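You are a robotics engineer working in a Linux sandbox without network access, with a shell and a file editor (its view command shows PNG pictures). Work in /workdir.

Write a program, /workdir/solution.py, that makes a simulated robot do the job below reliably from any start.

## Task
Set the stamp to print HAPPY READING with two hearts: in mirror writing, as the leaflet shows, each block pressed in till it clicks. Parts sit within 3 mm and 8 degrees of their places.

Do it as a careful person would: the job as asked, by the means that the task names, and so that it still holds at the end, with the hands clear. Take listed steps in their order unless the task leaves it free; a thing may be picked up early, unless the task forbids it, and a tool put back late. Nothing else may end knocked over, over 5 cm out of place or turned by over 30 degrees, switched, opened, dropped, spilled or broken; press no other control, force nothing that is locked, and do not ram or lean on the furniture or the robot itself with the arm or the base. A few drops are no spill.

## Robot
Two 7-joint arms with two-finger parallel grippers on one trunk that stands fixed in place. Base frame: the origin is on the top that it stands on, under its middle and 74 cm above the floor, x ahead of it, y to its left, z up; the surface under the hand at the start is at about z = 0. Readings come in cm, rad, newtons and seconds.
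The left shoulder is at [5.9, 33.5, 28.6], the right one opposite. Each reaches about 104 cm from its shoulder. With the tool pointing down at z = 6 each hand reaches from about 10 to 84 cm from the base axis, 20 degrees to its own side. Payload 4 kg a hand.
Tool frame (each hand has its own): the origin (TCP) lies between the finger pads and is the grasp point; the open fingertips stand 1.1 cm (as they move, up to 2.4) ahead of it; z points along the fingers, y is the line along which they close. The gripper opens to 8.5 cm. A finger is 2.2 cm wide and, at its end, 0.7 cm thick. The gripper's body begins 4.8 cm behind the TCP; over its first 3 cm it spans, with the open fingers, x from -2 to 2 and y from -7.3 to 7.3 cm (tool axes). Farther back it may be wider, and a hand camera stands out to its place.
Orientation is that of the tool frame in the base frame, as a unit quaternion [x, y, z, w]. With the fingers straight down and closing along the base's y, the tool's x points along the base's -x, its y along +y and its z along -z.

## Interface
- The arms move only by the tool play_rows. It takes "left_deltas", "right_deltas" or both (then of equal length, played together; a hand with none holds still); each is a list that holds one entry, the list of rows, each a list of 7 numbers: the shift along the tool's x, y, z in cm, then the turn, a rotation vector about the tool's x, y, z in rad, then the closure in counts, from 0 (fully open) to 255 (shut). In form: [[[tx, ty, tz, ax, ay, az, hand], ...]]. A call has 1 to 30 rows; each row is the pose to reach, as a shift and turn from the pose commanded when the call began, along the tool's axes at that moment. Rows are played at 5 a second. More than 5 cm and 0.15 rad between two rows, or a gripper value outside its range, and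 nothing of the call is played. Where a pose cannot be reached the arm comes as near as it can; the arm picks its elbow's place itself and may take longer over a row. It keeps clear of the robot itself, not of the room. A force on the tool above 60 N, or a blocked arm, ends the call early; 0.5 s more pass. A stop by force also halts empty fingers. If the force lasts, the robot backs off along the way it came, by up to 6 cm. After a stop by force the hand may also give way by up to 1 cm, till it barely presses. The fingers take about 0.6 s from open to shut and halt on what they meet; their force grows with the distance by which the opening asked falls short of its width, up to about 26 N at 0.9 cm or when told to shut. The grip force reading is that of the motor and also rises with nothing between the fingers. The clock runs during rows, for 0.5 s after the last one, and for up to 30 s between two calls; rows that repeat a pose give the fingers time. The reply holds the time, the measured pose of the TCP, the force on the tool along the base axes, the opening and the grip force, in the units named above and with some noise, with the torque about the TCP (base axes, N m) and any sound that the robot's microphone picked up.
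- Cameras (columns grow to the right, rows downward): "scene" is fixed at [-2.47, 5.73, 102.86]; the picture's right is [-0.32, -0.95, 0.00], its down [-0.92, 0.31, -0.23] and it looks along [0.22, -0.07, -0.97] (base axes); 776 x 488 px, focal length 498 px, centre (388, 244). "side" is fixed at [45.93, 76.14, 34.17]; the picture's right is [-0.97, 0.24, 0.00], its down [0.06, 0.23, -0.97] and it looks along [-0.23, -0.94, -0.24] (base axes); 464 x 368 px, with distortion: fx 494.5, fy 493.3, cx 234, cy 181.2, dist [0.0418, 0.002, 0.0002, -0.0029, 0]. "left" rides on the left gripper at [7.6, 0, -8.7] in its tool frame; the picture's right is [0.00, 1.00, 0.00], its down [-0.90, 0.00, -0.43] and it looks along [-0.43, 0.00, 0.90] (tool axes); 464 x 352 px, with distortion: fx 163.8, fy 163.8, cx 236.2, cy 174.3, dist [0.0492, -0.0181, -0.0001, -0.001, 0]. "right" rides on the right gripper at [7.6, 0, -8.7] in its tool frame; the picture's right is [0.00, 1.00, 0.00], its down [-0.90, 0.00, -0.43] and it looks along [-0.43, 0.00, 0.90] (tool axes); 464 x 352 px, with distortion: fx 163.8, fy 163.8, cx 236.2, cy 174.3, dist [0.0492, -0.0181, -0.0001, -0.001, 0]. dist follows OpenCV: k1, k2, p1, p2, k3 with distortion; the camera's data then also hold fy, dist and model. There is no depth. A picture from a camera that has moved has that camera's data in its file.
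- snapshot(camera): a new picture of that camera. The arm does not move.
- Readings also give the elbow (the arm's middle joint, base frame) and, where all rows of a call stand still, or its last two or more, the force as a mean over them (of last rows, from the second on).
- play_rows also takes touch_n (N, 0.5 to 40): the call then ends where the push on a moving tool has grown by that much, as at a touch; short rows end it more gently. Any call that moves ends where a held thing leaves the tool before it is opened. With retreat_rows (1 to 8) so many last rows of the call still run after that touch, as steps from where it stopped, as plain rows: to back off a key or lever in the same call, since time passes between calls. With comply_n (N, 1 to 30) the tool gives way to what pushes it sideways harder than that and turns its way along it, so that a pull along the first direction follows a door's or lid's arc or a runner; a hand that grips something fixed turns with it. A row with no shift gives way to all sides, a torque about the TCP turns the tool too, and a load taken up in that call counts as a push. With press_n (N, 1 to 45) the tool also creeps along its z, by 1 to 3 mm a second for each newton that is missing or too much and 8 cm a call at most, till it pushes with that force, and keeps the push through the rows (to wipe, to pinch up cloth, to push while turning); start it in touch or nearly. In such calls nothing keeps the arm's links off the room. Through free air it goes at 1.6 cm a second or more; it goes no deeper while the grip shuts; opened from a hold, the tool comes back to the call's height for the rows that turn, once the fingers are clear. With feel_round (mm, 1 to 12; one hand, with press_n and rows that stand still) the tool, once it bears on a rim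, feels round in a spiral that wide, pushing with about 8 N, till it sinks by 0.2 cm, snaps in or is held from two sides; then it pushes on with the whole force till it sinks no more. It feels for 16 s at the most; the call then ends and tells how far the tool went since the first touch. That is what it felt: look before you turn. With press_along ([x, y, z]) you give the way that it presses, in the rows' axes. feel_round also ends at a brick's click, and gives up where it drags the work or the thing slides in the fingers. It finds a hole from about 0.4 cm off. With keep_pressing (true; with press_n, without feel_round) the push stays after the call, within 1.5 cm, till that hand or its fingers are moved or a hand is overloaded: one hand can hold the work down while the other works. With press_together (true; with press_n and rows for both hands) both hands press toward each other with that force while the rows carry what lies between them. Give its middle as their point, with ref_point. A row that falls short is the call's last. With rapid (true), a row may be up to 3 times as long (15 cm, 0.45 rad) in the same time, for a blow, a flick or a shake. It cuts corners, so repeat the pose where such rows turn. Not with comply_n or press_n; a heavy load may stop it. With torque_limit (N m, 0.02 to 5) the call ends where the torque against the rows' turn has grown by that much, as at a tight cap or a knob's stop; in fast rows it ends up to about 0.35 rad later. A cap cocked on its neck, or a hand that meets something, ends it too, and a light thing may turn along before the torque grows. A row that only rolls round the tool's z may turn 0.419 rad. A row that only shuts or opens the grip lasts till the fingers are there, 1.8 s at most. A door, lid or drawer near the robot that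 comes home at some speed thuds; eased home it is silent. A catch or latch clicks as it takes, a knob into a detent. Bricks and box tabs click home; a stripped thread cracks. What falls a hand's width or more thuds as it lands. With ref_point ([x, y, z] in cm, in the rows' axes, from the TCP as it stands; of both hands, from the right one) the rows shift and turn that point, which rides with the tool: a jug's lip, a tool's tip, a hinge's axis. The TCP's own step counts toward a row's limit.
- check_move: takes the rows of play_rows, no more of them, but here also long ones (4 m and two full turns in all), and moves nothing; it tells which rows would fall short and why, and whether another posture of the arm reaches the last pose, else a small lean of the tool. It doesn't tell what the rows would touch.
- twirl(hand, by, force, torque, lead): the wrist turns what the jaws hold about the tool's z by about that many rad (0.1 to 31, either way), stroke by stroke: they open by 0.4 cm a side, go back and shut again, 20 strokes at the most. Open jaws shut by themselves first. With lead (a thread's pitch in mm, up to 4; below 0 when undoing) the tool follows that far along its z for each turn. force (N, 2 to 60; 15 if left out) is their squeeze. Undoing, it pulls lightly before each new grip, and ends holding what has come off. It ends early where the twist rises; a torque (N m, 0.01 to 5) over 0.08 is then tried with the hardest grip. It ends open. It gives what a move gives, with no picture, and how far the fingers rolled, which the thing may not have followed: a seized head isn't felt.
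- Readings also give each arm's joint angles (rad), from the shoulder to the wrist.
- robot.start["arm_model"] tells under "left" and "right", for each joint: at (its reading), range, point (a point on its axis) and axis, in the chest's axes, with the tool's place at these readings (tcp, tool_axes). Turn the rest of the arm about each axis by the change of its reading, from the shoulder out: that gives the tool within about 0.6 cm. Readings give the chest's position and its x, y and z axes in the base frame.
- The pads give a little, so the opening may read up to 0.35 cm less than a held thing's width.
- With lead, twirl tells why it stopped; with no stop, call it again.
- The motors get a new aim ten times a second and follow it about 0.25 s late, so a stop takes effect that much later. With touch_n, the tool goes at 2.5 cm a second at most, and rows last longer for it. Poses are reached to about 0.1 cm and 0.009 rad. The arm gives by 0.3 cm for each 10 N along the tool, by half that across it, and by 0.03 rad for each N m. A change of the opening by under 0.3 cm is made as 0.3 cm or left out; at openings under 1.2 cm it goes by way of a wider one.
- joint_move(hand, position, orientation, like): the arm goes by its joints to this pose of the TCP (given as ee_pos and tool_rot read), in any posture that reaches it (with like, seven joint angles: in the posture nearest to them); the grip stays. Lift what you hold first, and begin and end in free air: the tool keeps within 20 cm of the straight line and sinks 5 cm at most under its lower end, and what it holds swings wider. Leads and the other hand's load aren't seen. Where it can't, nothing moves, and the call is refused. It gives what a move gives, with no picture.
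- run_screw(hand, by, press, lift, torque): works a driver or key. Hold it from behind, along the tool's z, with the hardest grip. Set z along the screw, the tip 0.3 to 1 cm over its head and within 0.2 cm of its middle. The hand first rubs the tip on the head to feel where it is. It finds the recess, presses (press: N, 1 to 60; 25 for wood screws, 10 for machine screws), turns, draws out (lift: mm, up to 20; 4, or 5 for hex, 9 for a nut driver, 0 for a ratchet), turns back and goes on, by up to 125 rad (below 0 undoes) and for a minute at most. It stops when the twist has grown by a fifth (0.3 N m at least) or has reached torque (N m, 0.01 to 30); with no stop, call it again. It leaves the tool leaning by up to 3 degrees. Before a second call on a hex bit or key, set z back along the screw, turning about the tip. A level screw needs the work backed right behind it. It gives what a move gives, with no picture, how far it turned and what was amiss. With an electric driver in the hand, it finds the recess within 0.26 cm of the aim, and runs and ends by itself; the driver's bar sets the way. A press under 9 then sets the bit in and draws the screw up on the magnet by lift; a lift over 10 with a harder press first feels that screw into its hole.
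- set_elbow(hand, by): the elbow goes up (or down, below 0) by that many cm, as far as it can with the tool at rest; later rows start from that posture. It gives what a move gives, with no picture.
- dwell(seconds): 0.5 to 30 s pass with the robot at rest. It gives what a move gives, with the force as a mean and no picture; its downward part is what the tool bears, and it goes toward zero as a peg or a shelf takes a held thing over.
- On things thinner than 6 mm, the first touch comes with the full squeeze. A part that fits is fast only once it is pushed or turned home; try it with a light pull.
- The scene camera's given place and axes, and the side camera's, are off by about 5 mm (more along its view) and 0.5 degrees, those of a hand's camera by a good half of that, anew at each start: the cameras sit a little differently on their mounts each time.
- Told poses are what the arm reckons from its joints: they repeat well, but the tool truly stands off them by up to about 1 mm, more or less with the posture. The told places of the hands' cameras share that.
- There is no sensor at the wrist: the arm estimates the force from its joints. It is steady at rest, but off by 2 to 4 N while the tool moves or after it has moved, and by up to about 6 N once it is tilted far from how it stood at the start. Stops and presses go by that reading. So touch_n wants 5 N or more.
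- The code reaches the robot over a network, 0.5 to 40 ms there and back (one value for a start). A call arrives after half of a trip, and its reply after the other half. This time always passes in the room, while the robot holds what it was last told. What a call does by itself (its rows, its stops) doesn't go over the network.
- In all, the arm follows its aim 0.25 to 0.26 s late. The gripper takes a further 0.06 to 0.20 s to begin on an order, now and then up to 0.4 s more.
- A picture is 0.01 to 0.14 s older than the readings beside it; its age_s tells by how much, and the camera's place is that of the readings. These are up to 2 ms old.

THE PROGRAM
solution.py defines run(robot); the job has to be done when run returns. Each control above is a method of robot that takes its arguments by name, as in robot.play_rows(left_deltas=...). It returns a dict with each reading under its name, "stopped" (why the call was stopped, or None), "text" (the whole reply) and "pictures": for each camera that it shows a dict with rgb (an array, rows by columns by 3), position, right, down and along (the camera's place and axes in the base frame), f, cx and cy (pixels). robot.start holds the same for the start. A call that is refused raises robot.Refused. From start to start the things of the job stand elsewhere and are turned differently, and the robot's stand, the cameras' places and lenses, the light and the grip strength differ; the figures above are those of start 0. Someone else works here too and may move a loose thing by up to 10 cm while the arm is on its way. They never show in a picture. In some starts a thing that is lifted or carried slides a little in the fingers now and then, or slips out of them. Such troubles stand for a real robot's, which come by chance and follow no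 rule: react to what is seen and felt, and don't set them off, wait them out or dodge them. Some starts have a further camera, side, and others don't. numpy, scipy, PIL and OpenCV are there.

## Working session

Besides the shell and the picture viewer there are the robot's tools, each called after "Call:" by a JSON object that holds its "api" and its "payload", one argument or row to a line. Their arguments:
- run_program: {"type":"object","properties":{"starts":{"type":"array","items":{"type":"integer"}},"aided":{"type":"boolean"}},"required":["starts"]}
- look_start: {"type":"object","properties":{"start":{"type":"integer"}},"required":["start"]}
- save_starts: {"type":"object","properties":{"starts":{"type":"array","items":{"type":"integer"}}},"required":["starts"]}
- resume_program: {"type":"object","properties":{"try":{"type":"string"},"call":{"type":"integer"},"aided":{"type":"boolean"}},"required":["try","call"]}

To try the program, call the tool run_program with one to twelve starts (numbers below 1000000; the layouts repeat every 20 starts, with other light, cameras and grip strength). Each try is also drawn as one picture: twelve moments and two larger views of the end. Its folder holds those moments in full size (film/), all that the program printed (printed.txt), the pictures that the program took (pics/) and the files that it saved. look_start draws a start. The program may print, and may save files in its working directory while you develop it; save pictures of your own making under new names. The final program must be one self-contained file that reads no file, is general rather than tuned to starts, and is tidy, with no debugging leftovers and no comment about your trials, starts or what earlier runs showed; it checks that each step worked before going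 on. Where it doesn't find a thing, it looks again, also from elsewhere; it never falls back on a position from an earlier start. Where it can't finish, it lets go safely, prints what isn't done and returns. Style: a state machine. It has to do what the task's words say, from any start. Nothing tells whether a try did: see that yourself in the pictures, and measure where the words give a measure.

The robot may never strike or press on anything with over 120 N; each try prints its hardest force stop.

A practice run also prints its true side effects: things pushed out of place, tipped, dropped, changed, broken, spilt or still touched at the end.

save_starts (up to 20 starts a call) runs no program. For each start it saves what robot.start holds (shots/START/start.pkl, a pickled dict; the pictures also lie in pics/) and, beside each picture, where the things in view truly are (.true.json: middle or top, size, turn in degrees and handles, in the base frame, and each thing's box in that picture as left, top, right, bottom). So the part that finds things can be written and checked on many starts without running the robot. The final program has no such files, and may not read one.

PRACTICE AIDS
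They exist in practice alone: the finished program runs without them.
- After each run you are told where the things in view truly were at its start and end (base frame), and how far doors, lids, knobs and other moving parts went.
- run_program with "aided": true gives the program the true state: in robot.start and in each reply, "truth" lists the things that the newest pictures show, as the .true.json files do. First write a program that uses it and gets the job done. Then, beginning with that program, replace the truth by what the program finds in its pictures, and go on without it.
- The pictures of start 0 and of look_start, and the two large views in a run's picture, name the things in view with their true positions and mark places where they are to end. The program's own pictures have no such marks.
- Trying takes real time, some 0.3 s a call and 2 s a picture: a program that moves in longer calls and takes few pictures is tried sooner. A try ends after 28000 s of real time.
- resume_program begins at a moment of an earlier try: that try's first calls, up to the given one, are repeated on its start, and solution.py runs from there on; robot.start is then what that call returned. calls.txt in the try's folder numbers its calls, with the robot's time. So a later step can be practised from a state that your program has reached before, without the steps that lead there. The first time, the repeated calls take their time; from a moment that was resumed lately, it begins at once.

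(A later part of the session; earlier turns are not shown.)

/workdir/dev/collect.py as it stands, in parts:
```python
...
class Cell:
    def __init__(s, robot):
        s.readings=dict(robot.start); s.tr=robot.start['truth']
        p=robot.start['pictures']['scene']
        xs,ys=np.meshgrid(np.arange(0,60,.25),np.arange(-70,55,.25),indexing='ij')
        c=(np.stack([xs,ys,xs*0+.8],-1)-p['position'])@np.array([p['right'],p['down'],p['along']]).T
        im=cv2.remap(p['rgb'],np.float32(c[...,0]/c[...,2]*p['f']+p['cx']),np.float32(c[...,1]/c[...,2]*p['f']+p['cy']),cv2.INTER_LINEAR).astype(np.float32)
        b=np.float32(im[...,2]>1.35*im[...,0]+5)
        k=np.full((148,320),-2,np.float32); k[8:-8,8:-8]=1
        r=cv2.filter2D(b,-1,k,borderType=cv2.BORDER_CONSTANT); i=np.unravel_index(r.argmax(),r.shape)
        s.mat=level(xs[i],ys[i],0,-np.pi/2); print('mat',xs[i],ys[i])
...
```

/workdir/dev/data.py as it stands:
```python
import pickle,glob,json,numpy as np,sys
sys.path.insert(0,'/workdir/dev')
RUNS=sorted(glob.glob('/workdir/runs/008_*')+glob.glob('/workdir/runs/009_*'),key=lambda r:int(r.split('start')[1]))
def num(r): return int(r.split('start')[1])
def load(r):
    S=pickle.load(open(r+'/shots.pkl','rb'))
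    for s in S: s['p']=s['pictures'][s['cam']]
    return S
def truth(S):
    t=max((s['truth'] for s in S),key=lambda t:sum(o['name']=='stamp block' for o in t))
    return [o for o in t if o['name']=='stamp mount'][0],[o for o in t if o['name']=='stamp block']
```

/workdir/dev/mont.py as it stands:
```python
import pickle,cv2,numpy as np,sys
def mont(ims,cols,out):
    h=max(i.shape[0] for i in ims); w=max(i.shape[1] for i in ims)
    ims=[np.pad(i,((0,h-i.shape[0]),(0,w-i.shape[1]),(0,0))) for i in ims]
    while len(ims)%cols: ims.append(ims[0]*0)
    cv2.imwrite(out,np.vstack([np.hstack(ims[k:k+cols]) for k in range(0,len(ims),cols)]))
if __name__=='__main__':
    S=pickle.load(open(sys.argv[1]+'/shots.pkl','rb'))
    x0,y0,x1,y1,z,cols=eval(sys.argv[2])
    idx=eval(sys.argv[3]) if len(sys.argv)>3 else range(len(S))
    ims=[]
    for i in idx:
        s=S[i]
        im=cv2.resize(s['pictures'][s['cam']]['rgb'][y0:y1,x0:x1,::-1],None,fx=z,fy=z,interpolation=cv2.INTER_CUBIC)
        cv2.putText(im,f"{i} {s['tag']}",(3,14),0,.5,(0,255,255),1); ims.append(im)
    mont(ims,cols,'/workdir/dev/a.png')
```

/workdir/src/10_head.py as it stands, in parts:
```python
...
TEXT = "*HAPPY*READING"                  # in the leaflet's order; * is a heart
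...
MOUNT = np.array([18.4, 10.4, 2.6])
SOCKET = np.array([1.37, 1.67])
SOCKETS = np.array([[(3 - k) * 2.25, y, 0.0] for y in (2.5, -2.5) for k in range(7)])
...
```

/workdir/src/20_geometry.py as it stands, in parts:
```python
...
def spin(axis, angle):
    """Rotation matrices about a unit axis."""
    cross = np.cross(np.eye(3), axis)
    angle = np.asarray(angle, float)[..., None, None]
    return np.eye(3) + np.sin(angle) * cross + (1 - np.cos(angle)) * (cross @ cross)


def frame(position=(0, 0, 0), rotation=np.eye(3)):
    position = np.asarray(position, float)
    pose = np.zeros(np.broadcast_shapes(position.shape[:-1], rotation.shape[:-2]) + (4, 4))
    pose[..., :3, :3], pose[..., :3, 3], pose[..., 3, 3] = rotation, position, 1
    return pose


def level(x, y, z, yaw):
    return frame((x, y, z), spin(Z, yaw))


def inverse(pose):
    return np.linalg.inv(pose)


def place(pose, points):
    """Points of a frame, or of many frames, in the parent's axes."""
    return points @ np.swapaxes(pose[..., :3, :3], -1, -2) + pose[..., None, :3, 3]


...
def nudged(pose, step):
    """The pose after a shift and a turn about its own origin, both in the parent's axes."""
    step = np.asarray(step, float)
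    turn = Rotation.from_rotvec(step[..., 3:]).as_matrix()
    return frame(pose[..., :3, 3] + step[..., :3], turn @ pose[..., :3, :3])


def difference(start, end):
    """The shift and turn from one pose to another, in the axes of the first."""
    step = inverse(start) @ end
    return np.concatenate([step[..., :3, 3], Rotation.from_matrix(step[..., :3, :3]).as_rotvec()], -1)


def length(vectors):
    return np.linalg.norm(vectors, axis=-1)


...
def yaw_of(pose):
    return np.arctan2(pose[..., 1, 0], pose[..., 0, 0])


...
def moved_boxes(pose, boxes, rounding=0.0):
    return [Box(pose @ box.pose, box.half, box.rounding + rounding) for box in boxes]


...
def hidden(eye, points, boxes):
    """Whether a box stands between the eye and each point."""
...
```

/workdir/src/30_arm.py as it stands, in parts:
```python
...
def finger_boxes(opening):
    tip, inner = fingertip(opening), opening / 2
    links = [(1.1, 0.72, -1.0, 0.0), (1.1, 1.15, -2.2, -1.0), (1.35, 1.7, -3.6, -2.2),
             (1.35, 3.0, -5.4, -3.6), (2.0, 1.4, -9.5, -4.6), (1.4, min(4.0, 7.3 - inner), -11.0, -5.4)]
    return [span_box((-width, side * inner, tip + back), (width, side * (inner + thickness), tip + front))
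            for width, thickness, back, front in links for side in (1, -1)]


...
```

View /workdir/dev/a.png

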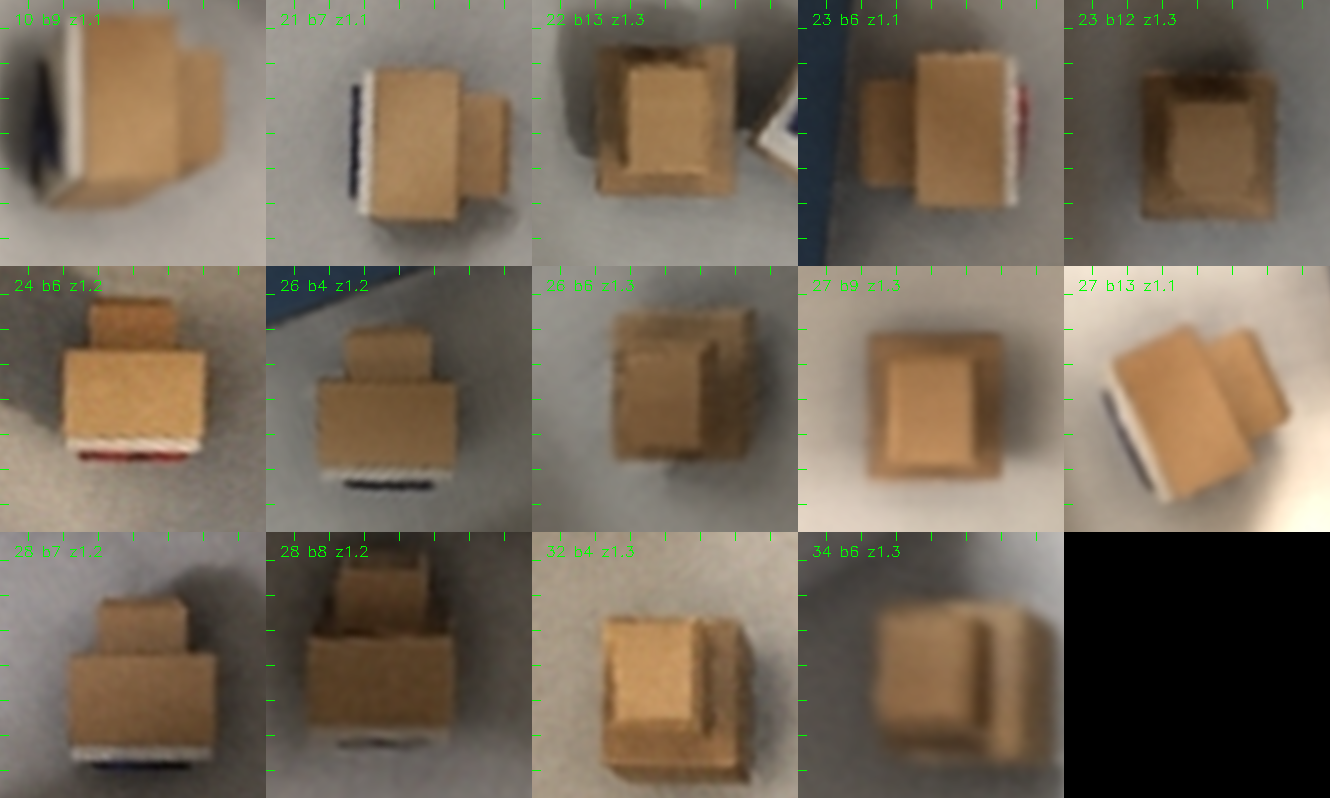

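```bash
cd /workdir && cat > src/40_view.py <<'E'


# ---------------------------------------------------------------- pictures

def lookup(image, pixels):
    """The image's values at these pixels."""
    count = pixels.size // 2
    table = np.zeros((count // 512 + 1, 512, 2), np.float32)
    table.reshape(-1, 2)[:count] = pixels.reshape(-1, 2)
    values = cv2.remap(image, table, None, cv2.INTER_LINEAR, borderMode=cv2.BORDER_REPLICATE)
    return values.reshape((-1,) + image.shape[2:])[:count].reshape(pixels.shape[:-1] + image.shape[2:])


def grid(*axes):
    return np.stack(np.meshgrid(*axes, indexing="ij"), -1)


def steps(reach, step):
    return np.arange(-round(reach / step), round(reach / step) + 1) * step


class View:
    """A picture without distortion, its camera's pose, and the boxes that block its sight."""

    def __init__(self, picture, correction=np.eye(4), blinds=()):
        self.told = frame(picture["position"], np.array([picture[axis] for axis in ("right", "down", "along")]).T)
        self.pose, self.blinds = self.told @ correction, list(blinds)
        self.lens = np.array([[picture["f"], 0, picture["cx"]],
                              [0, picture.get("fy", picture["f"]), picture["cy"]], [0, 0, 1]])
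        self.size = np.array(picture["rgb"].shape[1::-1])
        self.source = cv2.initUndistortRectifyMap(self.lens, np.array(picture.get("dist", np.zeros(5))), None,
                                                  self.lens, tuple(self.size), cv2.CV_32FC2)[0]
        self.rgb = cv2.remap(np.float32(picture["rgb"]), self.source, None, cv2.INTER_LANCZOS4,
                             borderMode=cv2.BORDER_REPLICATE).clip(0, 255)
        self.log = np.log(self.rgb + 6)

    @property
    def eye(self):
        return self.pose[:3, 3]

    def pixels(self, points, pose=None):
        pose = self.pose if pose is None else pose
        seen = (points - pose[:3, 3]) @ (pose[:3, :3] @ self.lens.T)
        return seen[..., :2] / np.maximum(seen[..., 2:], 1e-3)

    def rays(self, pixels):
        """The directions of sight through these pixels."""
        rays = np.insert(pixels, 2, 1, -1) @ (self.pose[:3, :3] @ np.linalg.inv(self.lens)).T
        return rays / length(rays)[..., None]

    def at_height(self, point, height):
        """Where the line of sight through the point is at this height."""
        return self.eye + (point - self.eye) * ((height - self.eye[2]) / (point[..., 2:] - self.eye[2]))

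    def shows(self, points, boxes=()):
        pixels = self.pixels(points)
        within = [((where > 2) & (where < self.size - 3)).all(-1) for where in (pixels, lookup(self.source, pixels))]
        return within[0] & within[1] & ~hidden(self.eye, points, self.blinds + list(boxes))

    def sample(self, image, points):
        return lookup(image, self.pixels(points))


def ramp(values, zero, one):
    return np.clip((values - zero) / (one - zero), 0, 1)


def find_rectangle(view, match, size, height, yaws, area):
    """The level pose at which a rectangle best covers the matching pixels, and how well it does."""
    step = 0.25
    ground = grid(np.arange(*area[0], step), np.arange(*area[1], step), [height])[:, :, 0]
    shown = view.shows(ground)
    image = np.float32(np.where(shown, view.sample(match, ground) - 0.5, 0))
    offsets = grid(*[steps(length(size) / 2 + 2, step)] * 2)
    best = 0.0, None
    for yaw in yaws:
        out = (np.abs(offsets @ spin(Z, yaw)[:2, :2]) - size / 2).max(-1)
        kernel = np.float32(2 * ramp(out, step / 2, -step / 2) - (out < 2))
        cover = cv2.filter2D(image, -1, kernel, borderType=cv2.BORDER_CONSTANT) * 2 / np.abs(kernel).sum()
        if cover.max() > best[0]:
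            best = cover.max(), level(*ground.reshape(-1, 3)[cover.argmax()], yaw)
    return best


# ---------------------------------------------------------------- the mount

Edges = namedtuple("Edges", "points normals")


def outline(middle, size, spacing):
    """Points along the sides of a level rectangle, clear of its corners, with their normals."""
    points, normals = [], []
    for (axis, across), side in itertools.product(((0, 1), (1, 0)), (1, -1)):
        for along in steps(size[across] / 2 - 0.3 - spacing / 2, spacing):
            normals.append(side * np.eye(3)[axis])
            points.append(middle + normals[-1] * size[axis] / 2 + np.eye(3)[across] * along)
    return np.array([points, normals])


MOUNT_EDGES = Edges(*np.hstack([outline(0, MOUNT, 0.8)] + [outline(socket, SOCKET, 0.3) for socket in SOCKETS]))


def edge_marks(view, pose, edges, reach, boxes):
    """The edge points in sight, the pixels at which the picture shows them, and the edges' normals there."""
    offsets = steps(reach, 0.03)
    lines = place(pose, edges.points + edges.normals * np.r_[-0.2, 0.2][:, None, None])
    points, normals = (part[view.shows(lines, boxes).all(0)] for part in edges)
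    lines = place(pose, points[:, None] + normals[:, None] * offsets[:, None])
    across = 0.1 * normals[:, None] @ pose[:3, :3].T
    contrast = length(view.sample(view.rgb, lines + across) - view.sample(view.rgb, lines - across))
    peak = (contrast * (1 - 0.5 * (offsets / reach) ** 2)).argmax(1)
    strength = contrast[np.arange(len(peak)), peak]
    weights = np.maximum(contrast - 0.6 * strength[:, None], 1e-9) * (np.abs(offsets - offsets[peak, None]) < 0.2)
    marks = place(pose, points + normals * (weights @ offsets / weights.sum(1))[:, None])
    pixels = view.pixels(marks)
    along = view.pixels(marks + 0.1 * np.cross(Z, normals) @ pose[:3, :3].T) - pixels
    clear = strength > 0.12 * length(view.sample(view.rgb, marks))
    return points[clear], pixels[clear], (along[:, ::-1] * [1, -1] / length(along)[:, None])[clear], len(points)


def fit_edges(views, pose, edges, boxes=(), calibrate=False, reaches=(0.45, 0.3, 0.3)):
    """Fit a level thing's pose, and if asked the camera's, to its edges.

    Gives the pose, the count of edge points that agree, and their share of those in sight.
    """
    spread = np.array([5, 5, 0.08, 0.003, 0.003, 1] + [0.3, 0.3, 0.3, 0.006, 0.006, 0.006] * calibrate)
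    start, change = level(*pose[:3, 3], yaw_of(pose)), np.zeros(len(spread))

    def camera(view, change):
        return view.told @ nudged(np.eye(4), change[6:]) if calibrate else view.pose

    def misfit(change):
        trial = nudged(start, change[:6])
        misses = [((view.pixels(place(trial, points), camera(view, change)) - pixels) * normals).sum(1)
                  for view, (points, pixels, normals, _) in zip(views, marks)]
        return np.concatenate(misses)

    for reach in reaches:
        marks = [edge_marks(view, nudged(start, change[:6]), edges, reach, boxes) for view in views]
        change = least_squares(lambda change: np.r_[np.arcsinh(misfit(change) / 0.25), 2 * change / spread],
                               change, x_scale=np.minimum(spread, 0.1), ftol=1e-4).x
        for view in views:
            view.pose = camera(view, change)
    agreeing = (np.abs(misfit(change)) < 0.7).sum()
    return nudged(start, change[:6]), agreeing, agreeing / max(1, sum(mark[3] for mark in marks))


def search_mount(view, guess, boxes=()):
    """The pose near the guess at which the mount's edges show the most contrast."""
    changes = grid(steps(1.5, 0.25), steps(1.5, 0.25), [0], [0], [0], steps(0.09, 0.03)).reshape(-1, 6)
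    poses = nudged(guess, changes)
    points, normals = (part[view.shows(place(guess, MOUNT_EDGES.points), boxes)][::2] for part in MOUNT_EDGES)
    sides = [view.sample(view.log[..., 0], place(poses, points + side * normals)) for side in (0.2, -0.2)]
    return poses[np.minimum(np.abs(sides[0] - sides[1]), 0.4).sum(1).argmax()]
E
cat > dev/lib.py <<'E'
import glob,sys,time
sys.path.insert(0,'/workdir/dev')
for _p in sorted(glob.glob('/workdir/src/*.py')): exec(compile(open(_p).read(),_p,'exec'))
from data import *
from mont import mont
np.set_printoptions(precision=3,suppress=True,linewidth=170)
def mkview(s,corr=np.eye(4)):
    return View(s['p'],corr,moved_boxes(s['pose'],finger_boxes(s['width'])) if 'pose' in s else ())
def tpose(o,z=None): return level(o['centre'][0],o['centre'][1],o['centre'][2] if z is None else z,np.radians(o['yaw']))
def bgr(v): return np.ascontiguousarray(v.rgb[:,:,::-1].astype(np.uint8))
E
cat > /tmp/v.py <<'E'
exec(open('/workdir/dev/lib.py').read())
C={}
for r in RUNS:
    S=load(r); m,B=truth(S); T=tpose(m,3.4)
    for cam in('left','right'):
        V=[mkview(s) for s in S if s['cam']==cam and s['tag']=='calib']
        t=time.time()
        g=search_mount(V[0],nudged(T,[.8,-.6,0,0,0,.05])); t1=time.time()-t
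        P,n,sh=fit_edges(V,g,MOUNT_EDGES,calibrate=True); t2=time.time()-t
        c=inverse(V[0].told)@V[0].pose; C[num(r),cam]=c
        singles=np.array([difference(P,fit_edges([v],P,MOUNT_EDGES)[0])[:3] for v in V])
        print(num(r),cam[0],n,'%.2f'%sh,difference(T,P),difference(np.eye(4),c),np.abs(singles).max(0),'%.2f %.2f'%(t1,t2))
pickle.dump(C,open('/workdir/dev/corr.pkl','wb'))
E
python3 /tmp/v.py
```

```text
0 l 709 1.00 [-0.051  0.126 -0.022  0.001 -0.    -0.003] [ 0.275  0.002 -0.3   -0.    -0.002 -0.002] [0.008 0.01  0.023] 0.02 0.10
0 r 708 1.00 [ 0.01  -0.014 -0.006  0.    -0.001 -0.001] [ 0.097  0.117 -0.174 -0.001  0.003  0.   ] [0.02  0.011 0.03 ] 0.02 0.09
10 l 348 0.49 [-0.352  0.481  0.029  0.001 -0.     0.014] [-0.037 -0.203  0.369 -0.001  0.002  0.001] [0.59  0.854 0.042] 0.01 0.08
10 r 701 1.00 [0.01  0.013 0.012 0.001 0.    0.011] [ 0.088  0.265  0.365  0.004 -0.005 -0.003] [0.017 0.006 0.023] 0.02 0.09
21 l 707 1.00 [ 0.043  0.17  -0.062  0.001 -0.003 -0.   ] [-0.141 -0.066 -0.806 -0.002  0.001  0.001] [0.019 0.015 0.015] 0.02 0.08
21 r 711 1.00 [ 0.012 -0.071 -0.034 -0.001 -0.002 -0.004] [-0.121 -0.077 -0.61   0.001  0.001  0.001] [0.003 0.006 0.019] 0.01 0.09
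22 l 706 1.00 [ 0.078 -0.08  -0.002 -0.001  0.     0.002] [-0.144 -0.131 -0.143  0.003  0.001  0.001] [0.001 0.002 0.021] 0.02 0.09
22 r 707 1.00 [ 0.039 -0.034 -0.01  -0.     0.     0.009] [ 0.264  0.022 -0.334 -0.001 -0.006 -0.004] [0.012 0.004 0.025] 0.02 0.08
23 l 708 1.00 [-0.082 -0.093 -0.028 -0.    -0.001 -0.001] [ 0.016 -0.001 -0.412  0.004 -0.003 -0.001] [0.01  0.005 0.018] 0.01 0.07
23 r 706 1.00 [-0.005 -0.078  0.023 -0.    -0.001  0.006] [-0.025  0.01   0.298 -0.004 -0.001 -0.   ] [0.009 0.008 0.004] 0.01 0.07
24 l 709 1.00 [ 0.075 -0.058 -0.009 -0.001 -0.001 -0.001] [ 0.214 -0.196 -0.284 -0.004  0.004  0.002] [0.011 0.006 0.013] 0.02 0.09
24 r 709 1.00 [ 0.043  0.002 -0.032 -0.     0.    -0.004] [-0.004 -0.168 -0.589 -0.001 -0.003 -0.001] [0.003 0.002 0.005] 0.01 0.08
26 l 707 1.00 [-0.071 -0.004 -0.039  0.001 -0.001 -0.002] [-0.048  0.077 -0.601  0.004 -0.001 -0.001] [0.005 0.002 0.022] 0.02 0.10
26 r 710 1.00 [-0.035 -0.033  0.016  0.     0.    -0.001] [ 0.086 -0.09   0.189  0.001  0.003  0.001] [0.003 0.002 0.012] 0.02 0.08
27 l 711 1.00 [ 0.058 -0.086 -0.011  0.001 -0.    -0.001] [ 0.101  0.038 -0.282 -0.003 -0.    -0.   ] [0.014 0.009 0.044] 0.02 0.08
27 r 715 1.00 [ 0.044  0.048 -0.005  0.001 -0.001  0.002] [ 0.15   0.028  0.065 -0.002  0.001  0.   ] [0.014 0.007 0.017] 0.01 0.08
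28 l 703 1.00 [-0.023 -0.088 -0.011  0.001  0.     0.003] [-0.178 -0.018 -0.301 -0.004  0.002  0.002] [0.012 0.005 0.008] 0.02 0.09
28 r 705 1.00 [ 0.084 -0.054  0.007  0.001  0.001 -0.006] [ 0.196 -0.036  0.122 -0.     0.003  0.001] [0.002 0.004 0.011] 0.01 0.08
32 l 330 0.47 [ 0.08  -0.746 -0.014 -0.001 -0.003 -0.001] [ 0.089 -0.003 -0.21   0.005  0.    -0.   ] [0.029 0.009 0.014] 0.02 0.07
32 r 711 1.00 [-0.022  0.044 -0.004  0.002  0.001 -0.003] [ 0.267  0.103 -0.037  0.002  0.001 -0.001] [0.017 0.01  0.024] 0.02 0.09
34 l 708 1.00 [-0.06  -0.056  0.017  0.    -0.    -0.007] [ 0.128  0.175  0.3    0.003 -0.003 -0.001] [0.011 0.012 0.013] 0.02 0.08
34 r 702 0.99 [ 0.005 -0.007  0.03   0.    -0.002 -0.002] [-0.033 -0.054  0.462 -0.002 -0.002  0.   ] [0.016 0.006 0.007] 0.02 0.08
37 l 710 1.00 [-0.006  0.122  0.008  0.    -0.001  0.003] [-0.044 -0.178  0.085  0.001  0.    -0.   ] [0.007 0.004 0.01 ] 0.02 0.08
37 r 707 1.00 [-0.07   0.086  0.016  0.001  0.001  0.002] [-0.189 -0.16   0.172 -0.002 -0.001 -0.   ] [0.009 0.006 0.006] 0.01 0.08
```

```bash
cd /workdir && python3 - <<'E'
s=open('src/40_view.py').read()
s=s.replace('''MOUNT_EDGES = Edges(*np.hstack([outline(0, MOUNT, 0.8)] + [outline(socket, SOCKET, 0.3) for socket in SOCKETS]))''',
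'''MOUNT_EDGES = Edges(*np.hstack([outline(0, MOUNT, 0.8)]
                               + [outline(socket, SOCKET, 0.3) * [[[1]], [[-1]]] for socket in SOCKETS]))''')
s=s.replace('''    sides = [view.sample(view.log[..., 0], place(poses, points + side * normals)) for side in (0.2, -0.2)]
    return poses[np.minimum(np.abs(sides[0] - sides[1]), 0.4).sum(1).argmax()]''',
'''    top, void = (view.sample(view.log[..., 0], place(poses, points + side * normals)) for side in (-0.2, 0.2))
    return poses[np.clip(top - void, -0.3, 0.3).sum(1).argmax()]''')
s=s.replace("[0.3, 0.3, 0.3, 0.006, 0.006, 0.006]","[0.3, 0.3, 0.6, 0.006, 0.006, 0.006]")
open('src/40_view.py','w').write(s)
E
python3 /tmp/v.py | awk '{print $1,$2,$3,$4}' | tr '\n' ';'
cat > /tmp/g.py <<'E'
exec(open('/workdir/dev/lib.py').read())
C=pickle.load(open('/workdir/dev/corr.pkl','rb'))
s_=50; g=steps(1.4,1/s_); U,V=np.meshgrid(g,-g); P=np.stack([U,V,U*0+1.2],-1)
G={}
for r in RUNS:
    S=load(r); m,B=truth(S)
    for s in S:
        if s['tag'][0]=='b':
            i=int(s['tag'][1:]); b=B[i]
            if b['tilt']: continue
            v=mkview(s,C[num(r),s['cam']]); T=tpose(b,b['centre'][2]-0.05)
            d=v.eye-T[:3,3]
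            if length(d[:2])>3: continue
            G.setdefault(TEXT[i],[]).append(v.sample(v.rgb,place(T,P)))
out={}; ims=[]
for k,L in G.items():
    L=[l/np.percentile(l[20:-20,20:-20],90,axis=(0,1)) for l in L]; L=[np.float32(l) for l in L]
    mean=np.mean(L,0); mask=np.zeros(U.shape,np.uint8); mask[22:-22,22:-22]=1
    for it in range(3):
        A=[]
        for l in L:
            w=np.eye(2,3,dtype=np.float32)
            try: cc,w=cv2.findTransformECC(mean[25:-25,25:-25,1].copy(),l[...,1].copy(),np.float32([[1,0,25],[0,1,25]]),cv2.MOTION_EUCLIDEAN,(3,50,1e-5),None,1)
            except cv2.error: continue
            w[:,2]-=w[:,:2]@[25,25]
            A.append(cv2.warpAffine(l,w,U.shape,flags=cv2.INTER_LINEAR|cv2.WARP_INVERSE_MAP,borderMode=cv2.BORDER_REPLICATE))
        mean=np.mean(A,0)
    out[k]=mean
    im=cv2.resize(np.clip(mean[...,::-1]*230,0,255).astype(np.uint8),None,fx=2,fy=2,interpolation=cv2.INTER_CUBIC)
    for t in np.arange(-1,1.1,.5):
        for u in np.arange(-1,1.1,.5): cv2.circle(im,(int(141+t*100),int(141+u*100)),1,(0,200,0),-1)
    cv2.putText(im,f"{k} {len(A)}",(3,14),0,.5,(0,255,0),1); ims.append(im)
pickle.dump(out,open('/workdir/dev/glyphs.pkl','wb')); mont(ims,4,'/workdir/dev/a.png')
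E
python3 /tmp/g.py
```

```text
0 l 709 1.00;0 r 708 1.00;10 l 348 0.49;10 r 701 1.00;21 l 706 1.00;21 r 711 1.00;22 l 706 1.00;22 r 707 1.00;23 l 708 1.00;23 r 706 1.00;24 l 709 1.00;24 r 709 1.00;26 l 706 1.00;26 r 710 1.00;27 l 711 1.00;27 r 715 1.00;28 l 702 1.00;28 r 705 1.00;32 l 329 0.46;32 r 710 1.00;34 l 708 1.00;34 r 703 0.99;37 l 710 1.00;37 r 707 1.00;
```

View /workdir/dev/a.png

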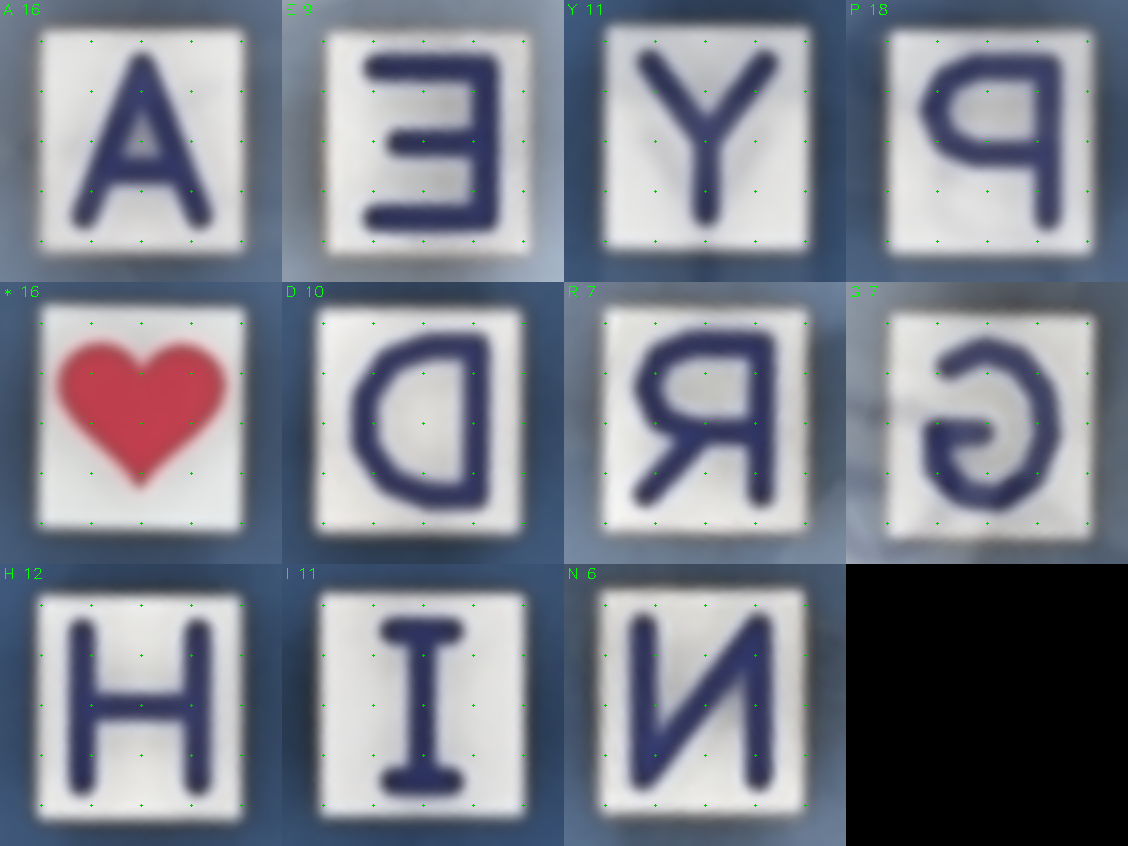

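```bash
cd /workdir && cat > /tmp/w.py <<'E'
exec(open('/workdir/dev/lib.py').read())
ims=[]
for r in RUNS:
    if num(r) not in(10,32): continue
    S=load(r); m,B=truth(S); T=tpose(m,3.4)
    V=[mkview(s) for s in S if s['cam']=='left' and s['tag']=='calib']
    for v in V:
        g=search_mount(v,nudged(T,[.8,-.6,0,0,0,.05])); print(difference(T,g))
        im=bgr(v); G=grid(np.arange(0,352),np.arange(0,464))[...,::-1]
        hid=hidden(v.eye,v.eye+40*v.rays(G*1.0),v.blinds); im[hid]=im[hid]//2+np.uint8([0,60,0])
        for u in v.pixels(place(g,MOUNT_EDGES.points)): cv2.circle(im,tuple(u.round().astype(int)),0,(0,255,255),-1)
        ims.append(im)
mont(ims,3,'/workdir/dev/a.png')
E
python3 /tmp/w.py
```

```text
[-0.309  0.393  0.     0.     0.     0.02 ]
[0.48  0.441 0.    0.    0.    0.02 ]
[ 0.286 -0.284  0.     0.     0.     0.02 ]
[ 0.1  -0.7   0.    0.    0.   -0.01]
[ 0.85  0.05  0.    0.    0.   -0.01]
[0.1  0.8  0.   0.   0.   0.02]
```

View /workdir/dev/a.png

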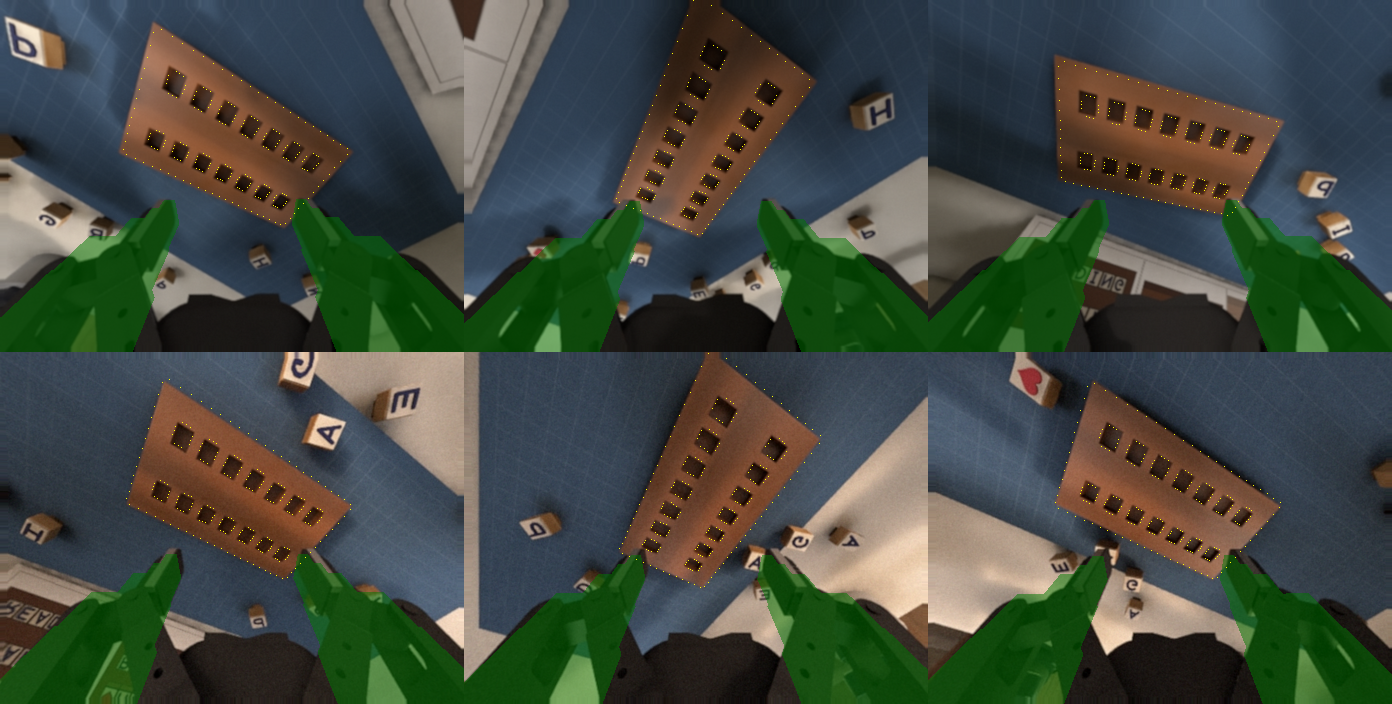

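```bash
cd /workdir && python3 - <<'E'
s=open('src/40_view.py').read()
a=s.index('def edge_marks('); b=s.index('def search_mount(')
s=s[:a]+'''def edge_marks(view, pose, edges, reach, boxes):
    """Where the picture shows the edges of a thing that lies near this pose."""
    offsets = steps(reach, 0.03)
    lines = place(pose, edges.points + edges.normals * np.r_[-0.2, 0.2][:, None, None])
    points, normals = (part[view.shows(lines, boxes).all(0)] for part in edges)
    lines = place(pose, points[:, None] + normals[:, None] * offsets[:, None])
    across = 0.1 * normals[:, None] @ pose[:3, :3].T
    contrast = length(view.sample(view.rgb, lines + across) - view.sample(view.rgb, lines - across))
    peak = (contrast * (1 - 0.5 * (offsets / reach) ** 2)).argmax(1)
    strength = contrast[np.arange(len(peak)), peak]
    weights = np.maximum(contrast - 0.6 * strength[:, None], 1e-9) * (np.abs(offsets - offsets[peak, None]) < 0.2)
    found = place(pose, points + normals * (weights @ offsets / weights.sum(1))[:, None])
    pixels = view.pixels(found)
    along = view.pixels(found + 0.1 * np.cross(Z, normals) @ pose[:3, :3].T) - pixels
    clear = strength > 0.12 * length(view.sample(view.rgb, found))
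    return Marks(points[clear], pixels[clear], (along[:, ::-1] * [1, -1] / length(along)[:, None])[clear], len(points))


def mark_misses(view, marks, pose, camera=None):
    return ((view.pixels(place(pose, marks.points), camera) - marks.pixels) * marks.normals).sum(1)


def robust_fit(misses, spread, start=0.0):
    """The changes, each likely within its spread, that leave the least misses in pixels."""
    spread = np.array(spread)
    return least_squares(lambda change: np.r_[np.arcsinh(misses(change) / 0.25), 2 * change / spread],
                         start + 0 * spread, x_scale=np.minimum(spread, 0.1), ftol=1e-4).x


def fit_edges(view, guess, edges, boxes=(), doubt=1.0, reaches=(0.45, 0.3, 0.3)):
    """The pose of a level thing by its edges, the marks found, and how many of them agree with it."""
    spread, change = [5, 5, 0.08 * doubt, 0.003 * doubt, 0.003 * doubt, 1], np.zeros(6)
    for reach in reaches:
        marks = edge_marks(view, nudged(guess, change), edges, reach, boxes)
        change = robust_fit(lambda change: mark_misses(view, marks, nudged(guess, change)), spread, change)
    pose = nudged(guess, change)
    return pose, marks, (np.abs(mark_misses(view, marks, pose)) < 0.7).sum()


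def calibrate(views, marks, mount):
    """The camera's correction and the mount's pose that explain several views of the mount together."""
    def misses(change):
        pose, correction = nudged(mount, change[:6]), nudged(np.eye(4), change[6:])
        return np.concatenate([mark_misses(view, found, pose, view.told @ correction)
                               for view, found in zip(views, marks)])

    change = robust_fit(misses, [5, 5, 0.08, 0.003, 0.003, 1, 0.4, 0.4, 0.7, 0.006, 0.006, 0.006])
    return nudged(np.eye(4), change[6:]), nudged(mount, change[:6]), np.median(np.abs(misses(change)))


'''+s[b:]
s=s.replace('''Edges = namedtuple("Edges", "points normals")''','''Edges = namedtuple("Edges", "points normals")
Marks = namedtuple("Marks", "points pixels normals sought")''')
open('src/40_view.py','w').write(s)
E
sed -i 's/finger_boxes(s\[.width.\])) if/finger_boxes(s["width"])+HOUSINGS[2:3],0.05) if/' dev/lib.py
cat > /tmp/v.py <<'E'
exec(open('/workdir/dev/lib.py').read())
C={}
for r in RUNS:
    S=load(r); m,B=truth(S); T=tpose(m,3.4)
    for cam in('left','right'):
        V=[mkview(s) for s in S if s['cam']==cam and s['tag']=='calib']
        F=[fit_edges(v,search_mount(v,nudged(T,[.4,-.3,0,0,0,.05])),MOUNT_EDGES,doubt=6) for v in V]
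        c,P,res=calibrate(V,[f[1] for f in F],level(*F[0][0][:2,3],3.4,yaw_of(F[0][0])))
        C[num(r),cam]=c
        for v in V: v.pose=v.told@c
        singles=np.array([difference(P,fit_edges(v,T,MOUNT_EDGES)[0])[:3] for v in V])
        print(num(r),cam[0],min(f[2]/f[1].sought for f in F).round(2),'%.2f'%res,difference(T,P)[[0,1,5]],difference(np.eye(4),c)[:3],np.abs(singles).max(0))
pickle.dump(C,open('/workdir/dev/corr.pkl','wb'))
E
python3 /tmp/v.py && python3 /tmp/g.py && cat > /tmp/f.py <<'E'
exec(open('/workdir/dev/lib.py').read())
G=pickle.load(open('/workdir/dev/glyphs.pkl','rb'))
g=steps(1.4,1/50)
S={"A":[[(-.58,-.75),(0,.75),(.58,-.75)],[(-.4,-.3),(.4,-.3)]],
"E":[[(-.46,.75),(.58,.75),(.58,-.75),(-.46,-.75)],[(-.23,0),(.58,0)]],
"Y":[[(-.58,.75),(0,0),(.58,.75)],[(0,0),(0,-.75)]],
"P":[[(.58,-.75),(.58,.75),(-.1,.75),(-.45,.6),(-.58,.33),(-.45,.03),(-.1,-.12),(.58,-.12)]],
"D":[[(.58,-.75),(.58,.75),(.05,.75),(-.35,.55),(-.58,.2),(-.58,-.2),(-.35,-.55),(.05,-.75),(.58,-.75)]],
"R":[[(.58,-.75),(.58,.75),(-.1,.75),(-.45,.6),(-.58,.33),(-.45,.03),(-.1,-.12),(.58,-.12)],[(0,-.12),(-.58,-.75)]],
"G":[[(-.45,.6),(-.05,.77),(.3,.6),(.55,.2),(.55,-.2),(.3,-.6),(-.05,-.75),(-.4,-.6),(-.58,-.25),(-.58,-.05),(-.1,-.05)]],
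"H":[[(-.58,.75),(-.58,-.75)],[(.58,.75),(.58,-.75)],[(-.58,0),(.58,0)]],
"I":[[(-.29,.75),(.29,.75)],[(-.29,-.75),(.29,-.75)],[(0,.75),(0,-.75)]],
"N":[[(-.58,.75),(-.58,-.75),(.58,.75),(.58,-.75)]],
"*":[[(.4,.38),(0,-.45),(-.4,.38)]]}
def edge(p,lo,hi):
    d=np.abs(np.gradient(p)); m=(g>lo)&(g<hi); w=np.maximum(d*m-.5*(d*m).max(),0); return (w@g)/w.sum()
for k,im in G.items():
    R=im[...,0]
    px=np.percentile(R[25:-25],85,axis=0); py=np.percentile(R[:,28:-28],85,axis=1)
    x0,x1,y0,y1=edge(px,-1.25,-.88),edge(px,.88,1.25),edge(py,-1.3,-.97),edge(py,.97,1.3)
    U,V=np.meshgrid(g-(x0+x1)/2,-(g-(y0+y1)/2)); m=(abs(U)<.9)&(abs(V)<.98); Q=np.c_[U[m],V[m]]; I=im[...,1][m]
    L=S[k]; n=[len(l) for l in L]
    def dist(P):
        d=np.full(len(Q),9.); i=0
        for c in n:
            for a,b in zip(P[i:i+c],P[i+1:i+c]):
                t=np.clip((Q-a)@(b-a)/((b-a)@(b-a)),0,1); d=np.minimum(d,length(Q-a-t[:,None]*(b-a)))
            i+=c
        return d
    if k=='*':
        def heart(x):
            q=np.c_[abs(Q[:,0]),Q[:,1]]; d=length(q-x[:2])-x[2]
            a=np.array([0,x[3]]); nrm=np.array([np.sin(x[4]),-np.cos(x[4])])
            return np.minimum(d,np.maximum((q-a)@nrm,(q-x[:2])@[np.cos(x[4]),np.sin(x[4])]*0+np.maximum(q[:,1]-x[5],q[:,0]-x[0]-x[2]*.8)))
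        f=least_squares(lambda x:x[7]+x[8]/(1+np.exp(-heart(x)/x[6]))-I,[.4,.38,.44,-.7,.8,.3,.04,.3,.7]); print(k,f.x,f.fun.std()); continue
    P0=np.vstack(L).ravel()
    f=least_squares(lambda x:np.r_[x[-2]+x[-1]/(1+np.exp(-(dist(x[:-4].reshape(-1,2))-x[-4])/x[-3]))-I,1.5*(x[:-4]-P0)],np.r_[P0,.14,.03,.2,.8])
    print(k,'plate %.2f %.2f'%(x1-x0,y1-y0),f.x[-4:-2],'%.3f'%f.fun.std(),f.x[:-4].reshape(-1,2).round(2).tolist())
E
python3 /tmp/f.py
```

```text
0 l 1.0 0.10 [-0.051  0.126 -0.003] [ 0.277  0.008 -0.314] [0.008 0.01  0.022]
0 r 1.0 0.18 [ 0.01  -0.015 -0.001] [ 0.099  0.123 -0.184] [0.02  0.011 0.03 ]
10 l 0.99 0.20 [0.077 0.035 0.015] [0.16  0.305 0.656] [0.037 0.023 0.017]
10 r 1.0 0.12 [0.01  0.013 0.011] [0.088 0.26  0.379] [0.017 0.006 0.023]
21 l 1.0 0.15 [ 0.043  0.17  -0.   ] [-0.14  -0.049 -0.844] [0.019 0.014 0.015]
21 r 1.0 0.11 [ 0.012 -0.071 -0.004] [-0.121 -0.064 -0.638] [0.003 0.006 0.019]
22 l 1.0 0.13 [ 0.078 -0.08   0.002] [-0.147 -0.129 -0.148] [0.002 0.002 0.021]
22 r 1.0 0.13 [ 0.039 -0.034  0.009] [ 0.264  0.028 -0.35 ] [0.012 0.004 0.025]
23 l 0.99 0.11 [-0.081 -0.093 -0.001] [ 0.016  0.008 -0.431] [0.01  0.005 0.018]
23 r 1.0 0.14 [-0.005 -0.078  0.006] [-0.026  0.003  0.311] [0.009 0.008 0.005]
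24 l 1.0 0.12 [ 0.075 -0.058 -0.001] [ 0.218 -0.19  -0.294] [0.011 0.006 0.013]
24 r 1.0 0.13 [ 0.043  0.002 -0.004] [-0.007 -0.156 -0.615] [0.003 0.002 0.004]
26 l 1.0 0.13 [-0.071 -0.004 -0.002] [-0.047  0.091 -0.63 ] [0.005 0.002 0.022]
26 r 1.0 0.16 [-0.035 -0.033 -0.001] [ 0.087 -0.095  0.199] [0.003 0.002 0.012]
27 l 1.0 0.13 [ 0.058 -0.086 -0.001] [ 0.103  0.047 -0.295] [0.014 0.009 0.044]
27 r 0.99 0.12 [0.044 0.048 0.002] [0.151 0.027 0.067] [0.014 0.006 0.017]
28 l 0.99 0.13 [-0.024 -0.088  0.003] [-0.18  -0.01  -0.315] [0.012 0.005 0.007]
28 r 1.0 0.12 [ 0.084 -0.054 -0.006] [ 0.197 -0.038  0.128] [0.002 0.003 0.011]
32 l 0.99 0.11 [ 0.091  0.101 -0.002] [-0.347  0.607  0.082] [0.003 0.004 0.015]
32 r 0.99 0.14 [-0.022  0.044 -0.003] [ 0.268  0.106 -0.04 ] [0.016 0.01  0.024]
34 l 1.0 0.14 [-0.06  -0.056 -0.007] [0.128 0.168 0.312] [0.01  0.012 0.013]
34 r 1.0 0.10 [ 0.005 -0.007 -0.002] [-0.032 -0.066  0.485] [0.016 0.006 0.008]
37 l 1.0 0.12 [-0.006  0.122  0.004] [-0.043 -0.181  0.091] [0.007 0.004 0.01 ]
37 r 1.0 0.12 [-0.07   0.086  0.003] [-0.189 -0.166  0.182] [0.009 0.006 0.006]
A plate 2.02 2.23 [0.156 0.041] 0.042 [[-0.55, -0.71], [-0.0, 0.68], [0.55, -0.71], [-0.38, -0.29], [0.38, -0.28]]
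E plate 2.03 2.21 [0.149 0.049] 0.051 [[-0.45, 0.76], [0.56, 0.73], [0.55, -0.74], [-0.46, -0.75], [-0.24, -0.0], [0.57, 0.01]]
Y plate 2.05 2.24 [0.135 0.045] 0.029 [[-0.55, 0.73], [0.0, -0.01], [0.56, 0.73], [0.0, -0.0], [-0.0, -0.72]]
P plate 2.05 2.23 [0.142 0.047] 0.040 [[0.57, -0.7], [0.56, 0.74], [-0.13, 0.75], [-0.44, 0.61], [-0.56, 0.31], [-0.44, 0.03], [-0.15, -0.11], [0.57, -0.12]]
* [ 0.4    0.31   0.438 -0.681  0.755  0.57   0.044  0.27   0.698] 0.0187520987305357
D plate 2.05 2.25 [0.136 0.039] 0.031 [[0.57, -0.7], [0.57, 0.73], [0.1, 0.74], [-0.29, 0.59], [-0.53, 0.22], [-0.53, -0.23], [-0.29, -0.59], [0.1, -0.75], [0.55, -0.74]]
R plate 2.04 2.23 [0.141 0.04 ] 0.045 [[0.56, -0.7], [0.56, 0.75], [-0.11, 0.77], [-0.44, 0.63], [-0.57, 0.34], [-0.45, 0.04], [-0.23, -0.1], [0.57, -0.13], [-0.02, -0.1], [-0.55, -0.69]]
G plate 2.04 2.23 [0.142 0.042] 0.044 [[-0.39, 0.6], [-0.07, 0.75], [0.26, 0.65], [0.51, 0.33], [0.56, -0.09], [0.4, -0.49], [0.09, -0.71], [-0.24, -0.67], [-0.51, -0.41], [-0.52, -0.08], [-0.09, -0.08]]
H plate 2.04 2.24 [0.14  0.035] 0.032 [[-0.57, 0.73], [-0.57, -0.72], [0.58, 0.73], [0.58, -0.72], [-0.57, 0.01], [0.58, 0.0]]
I plate 2.05 2.23 [0.146 0.041] 0.026 [[-0.26, 0.73], [0.25, 0.73], [-0.26, -0.76], [0.25, -0.76], [0.0, 0.73], [-0.0, -0.75]]
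N plate 2.05 2.24 [0.149 0.036] 0.049 [[-0.58, 0.71], [-0.56, -0.7], [0.56, 0.71], [0.56, -0.71]]
```

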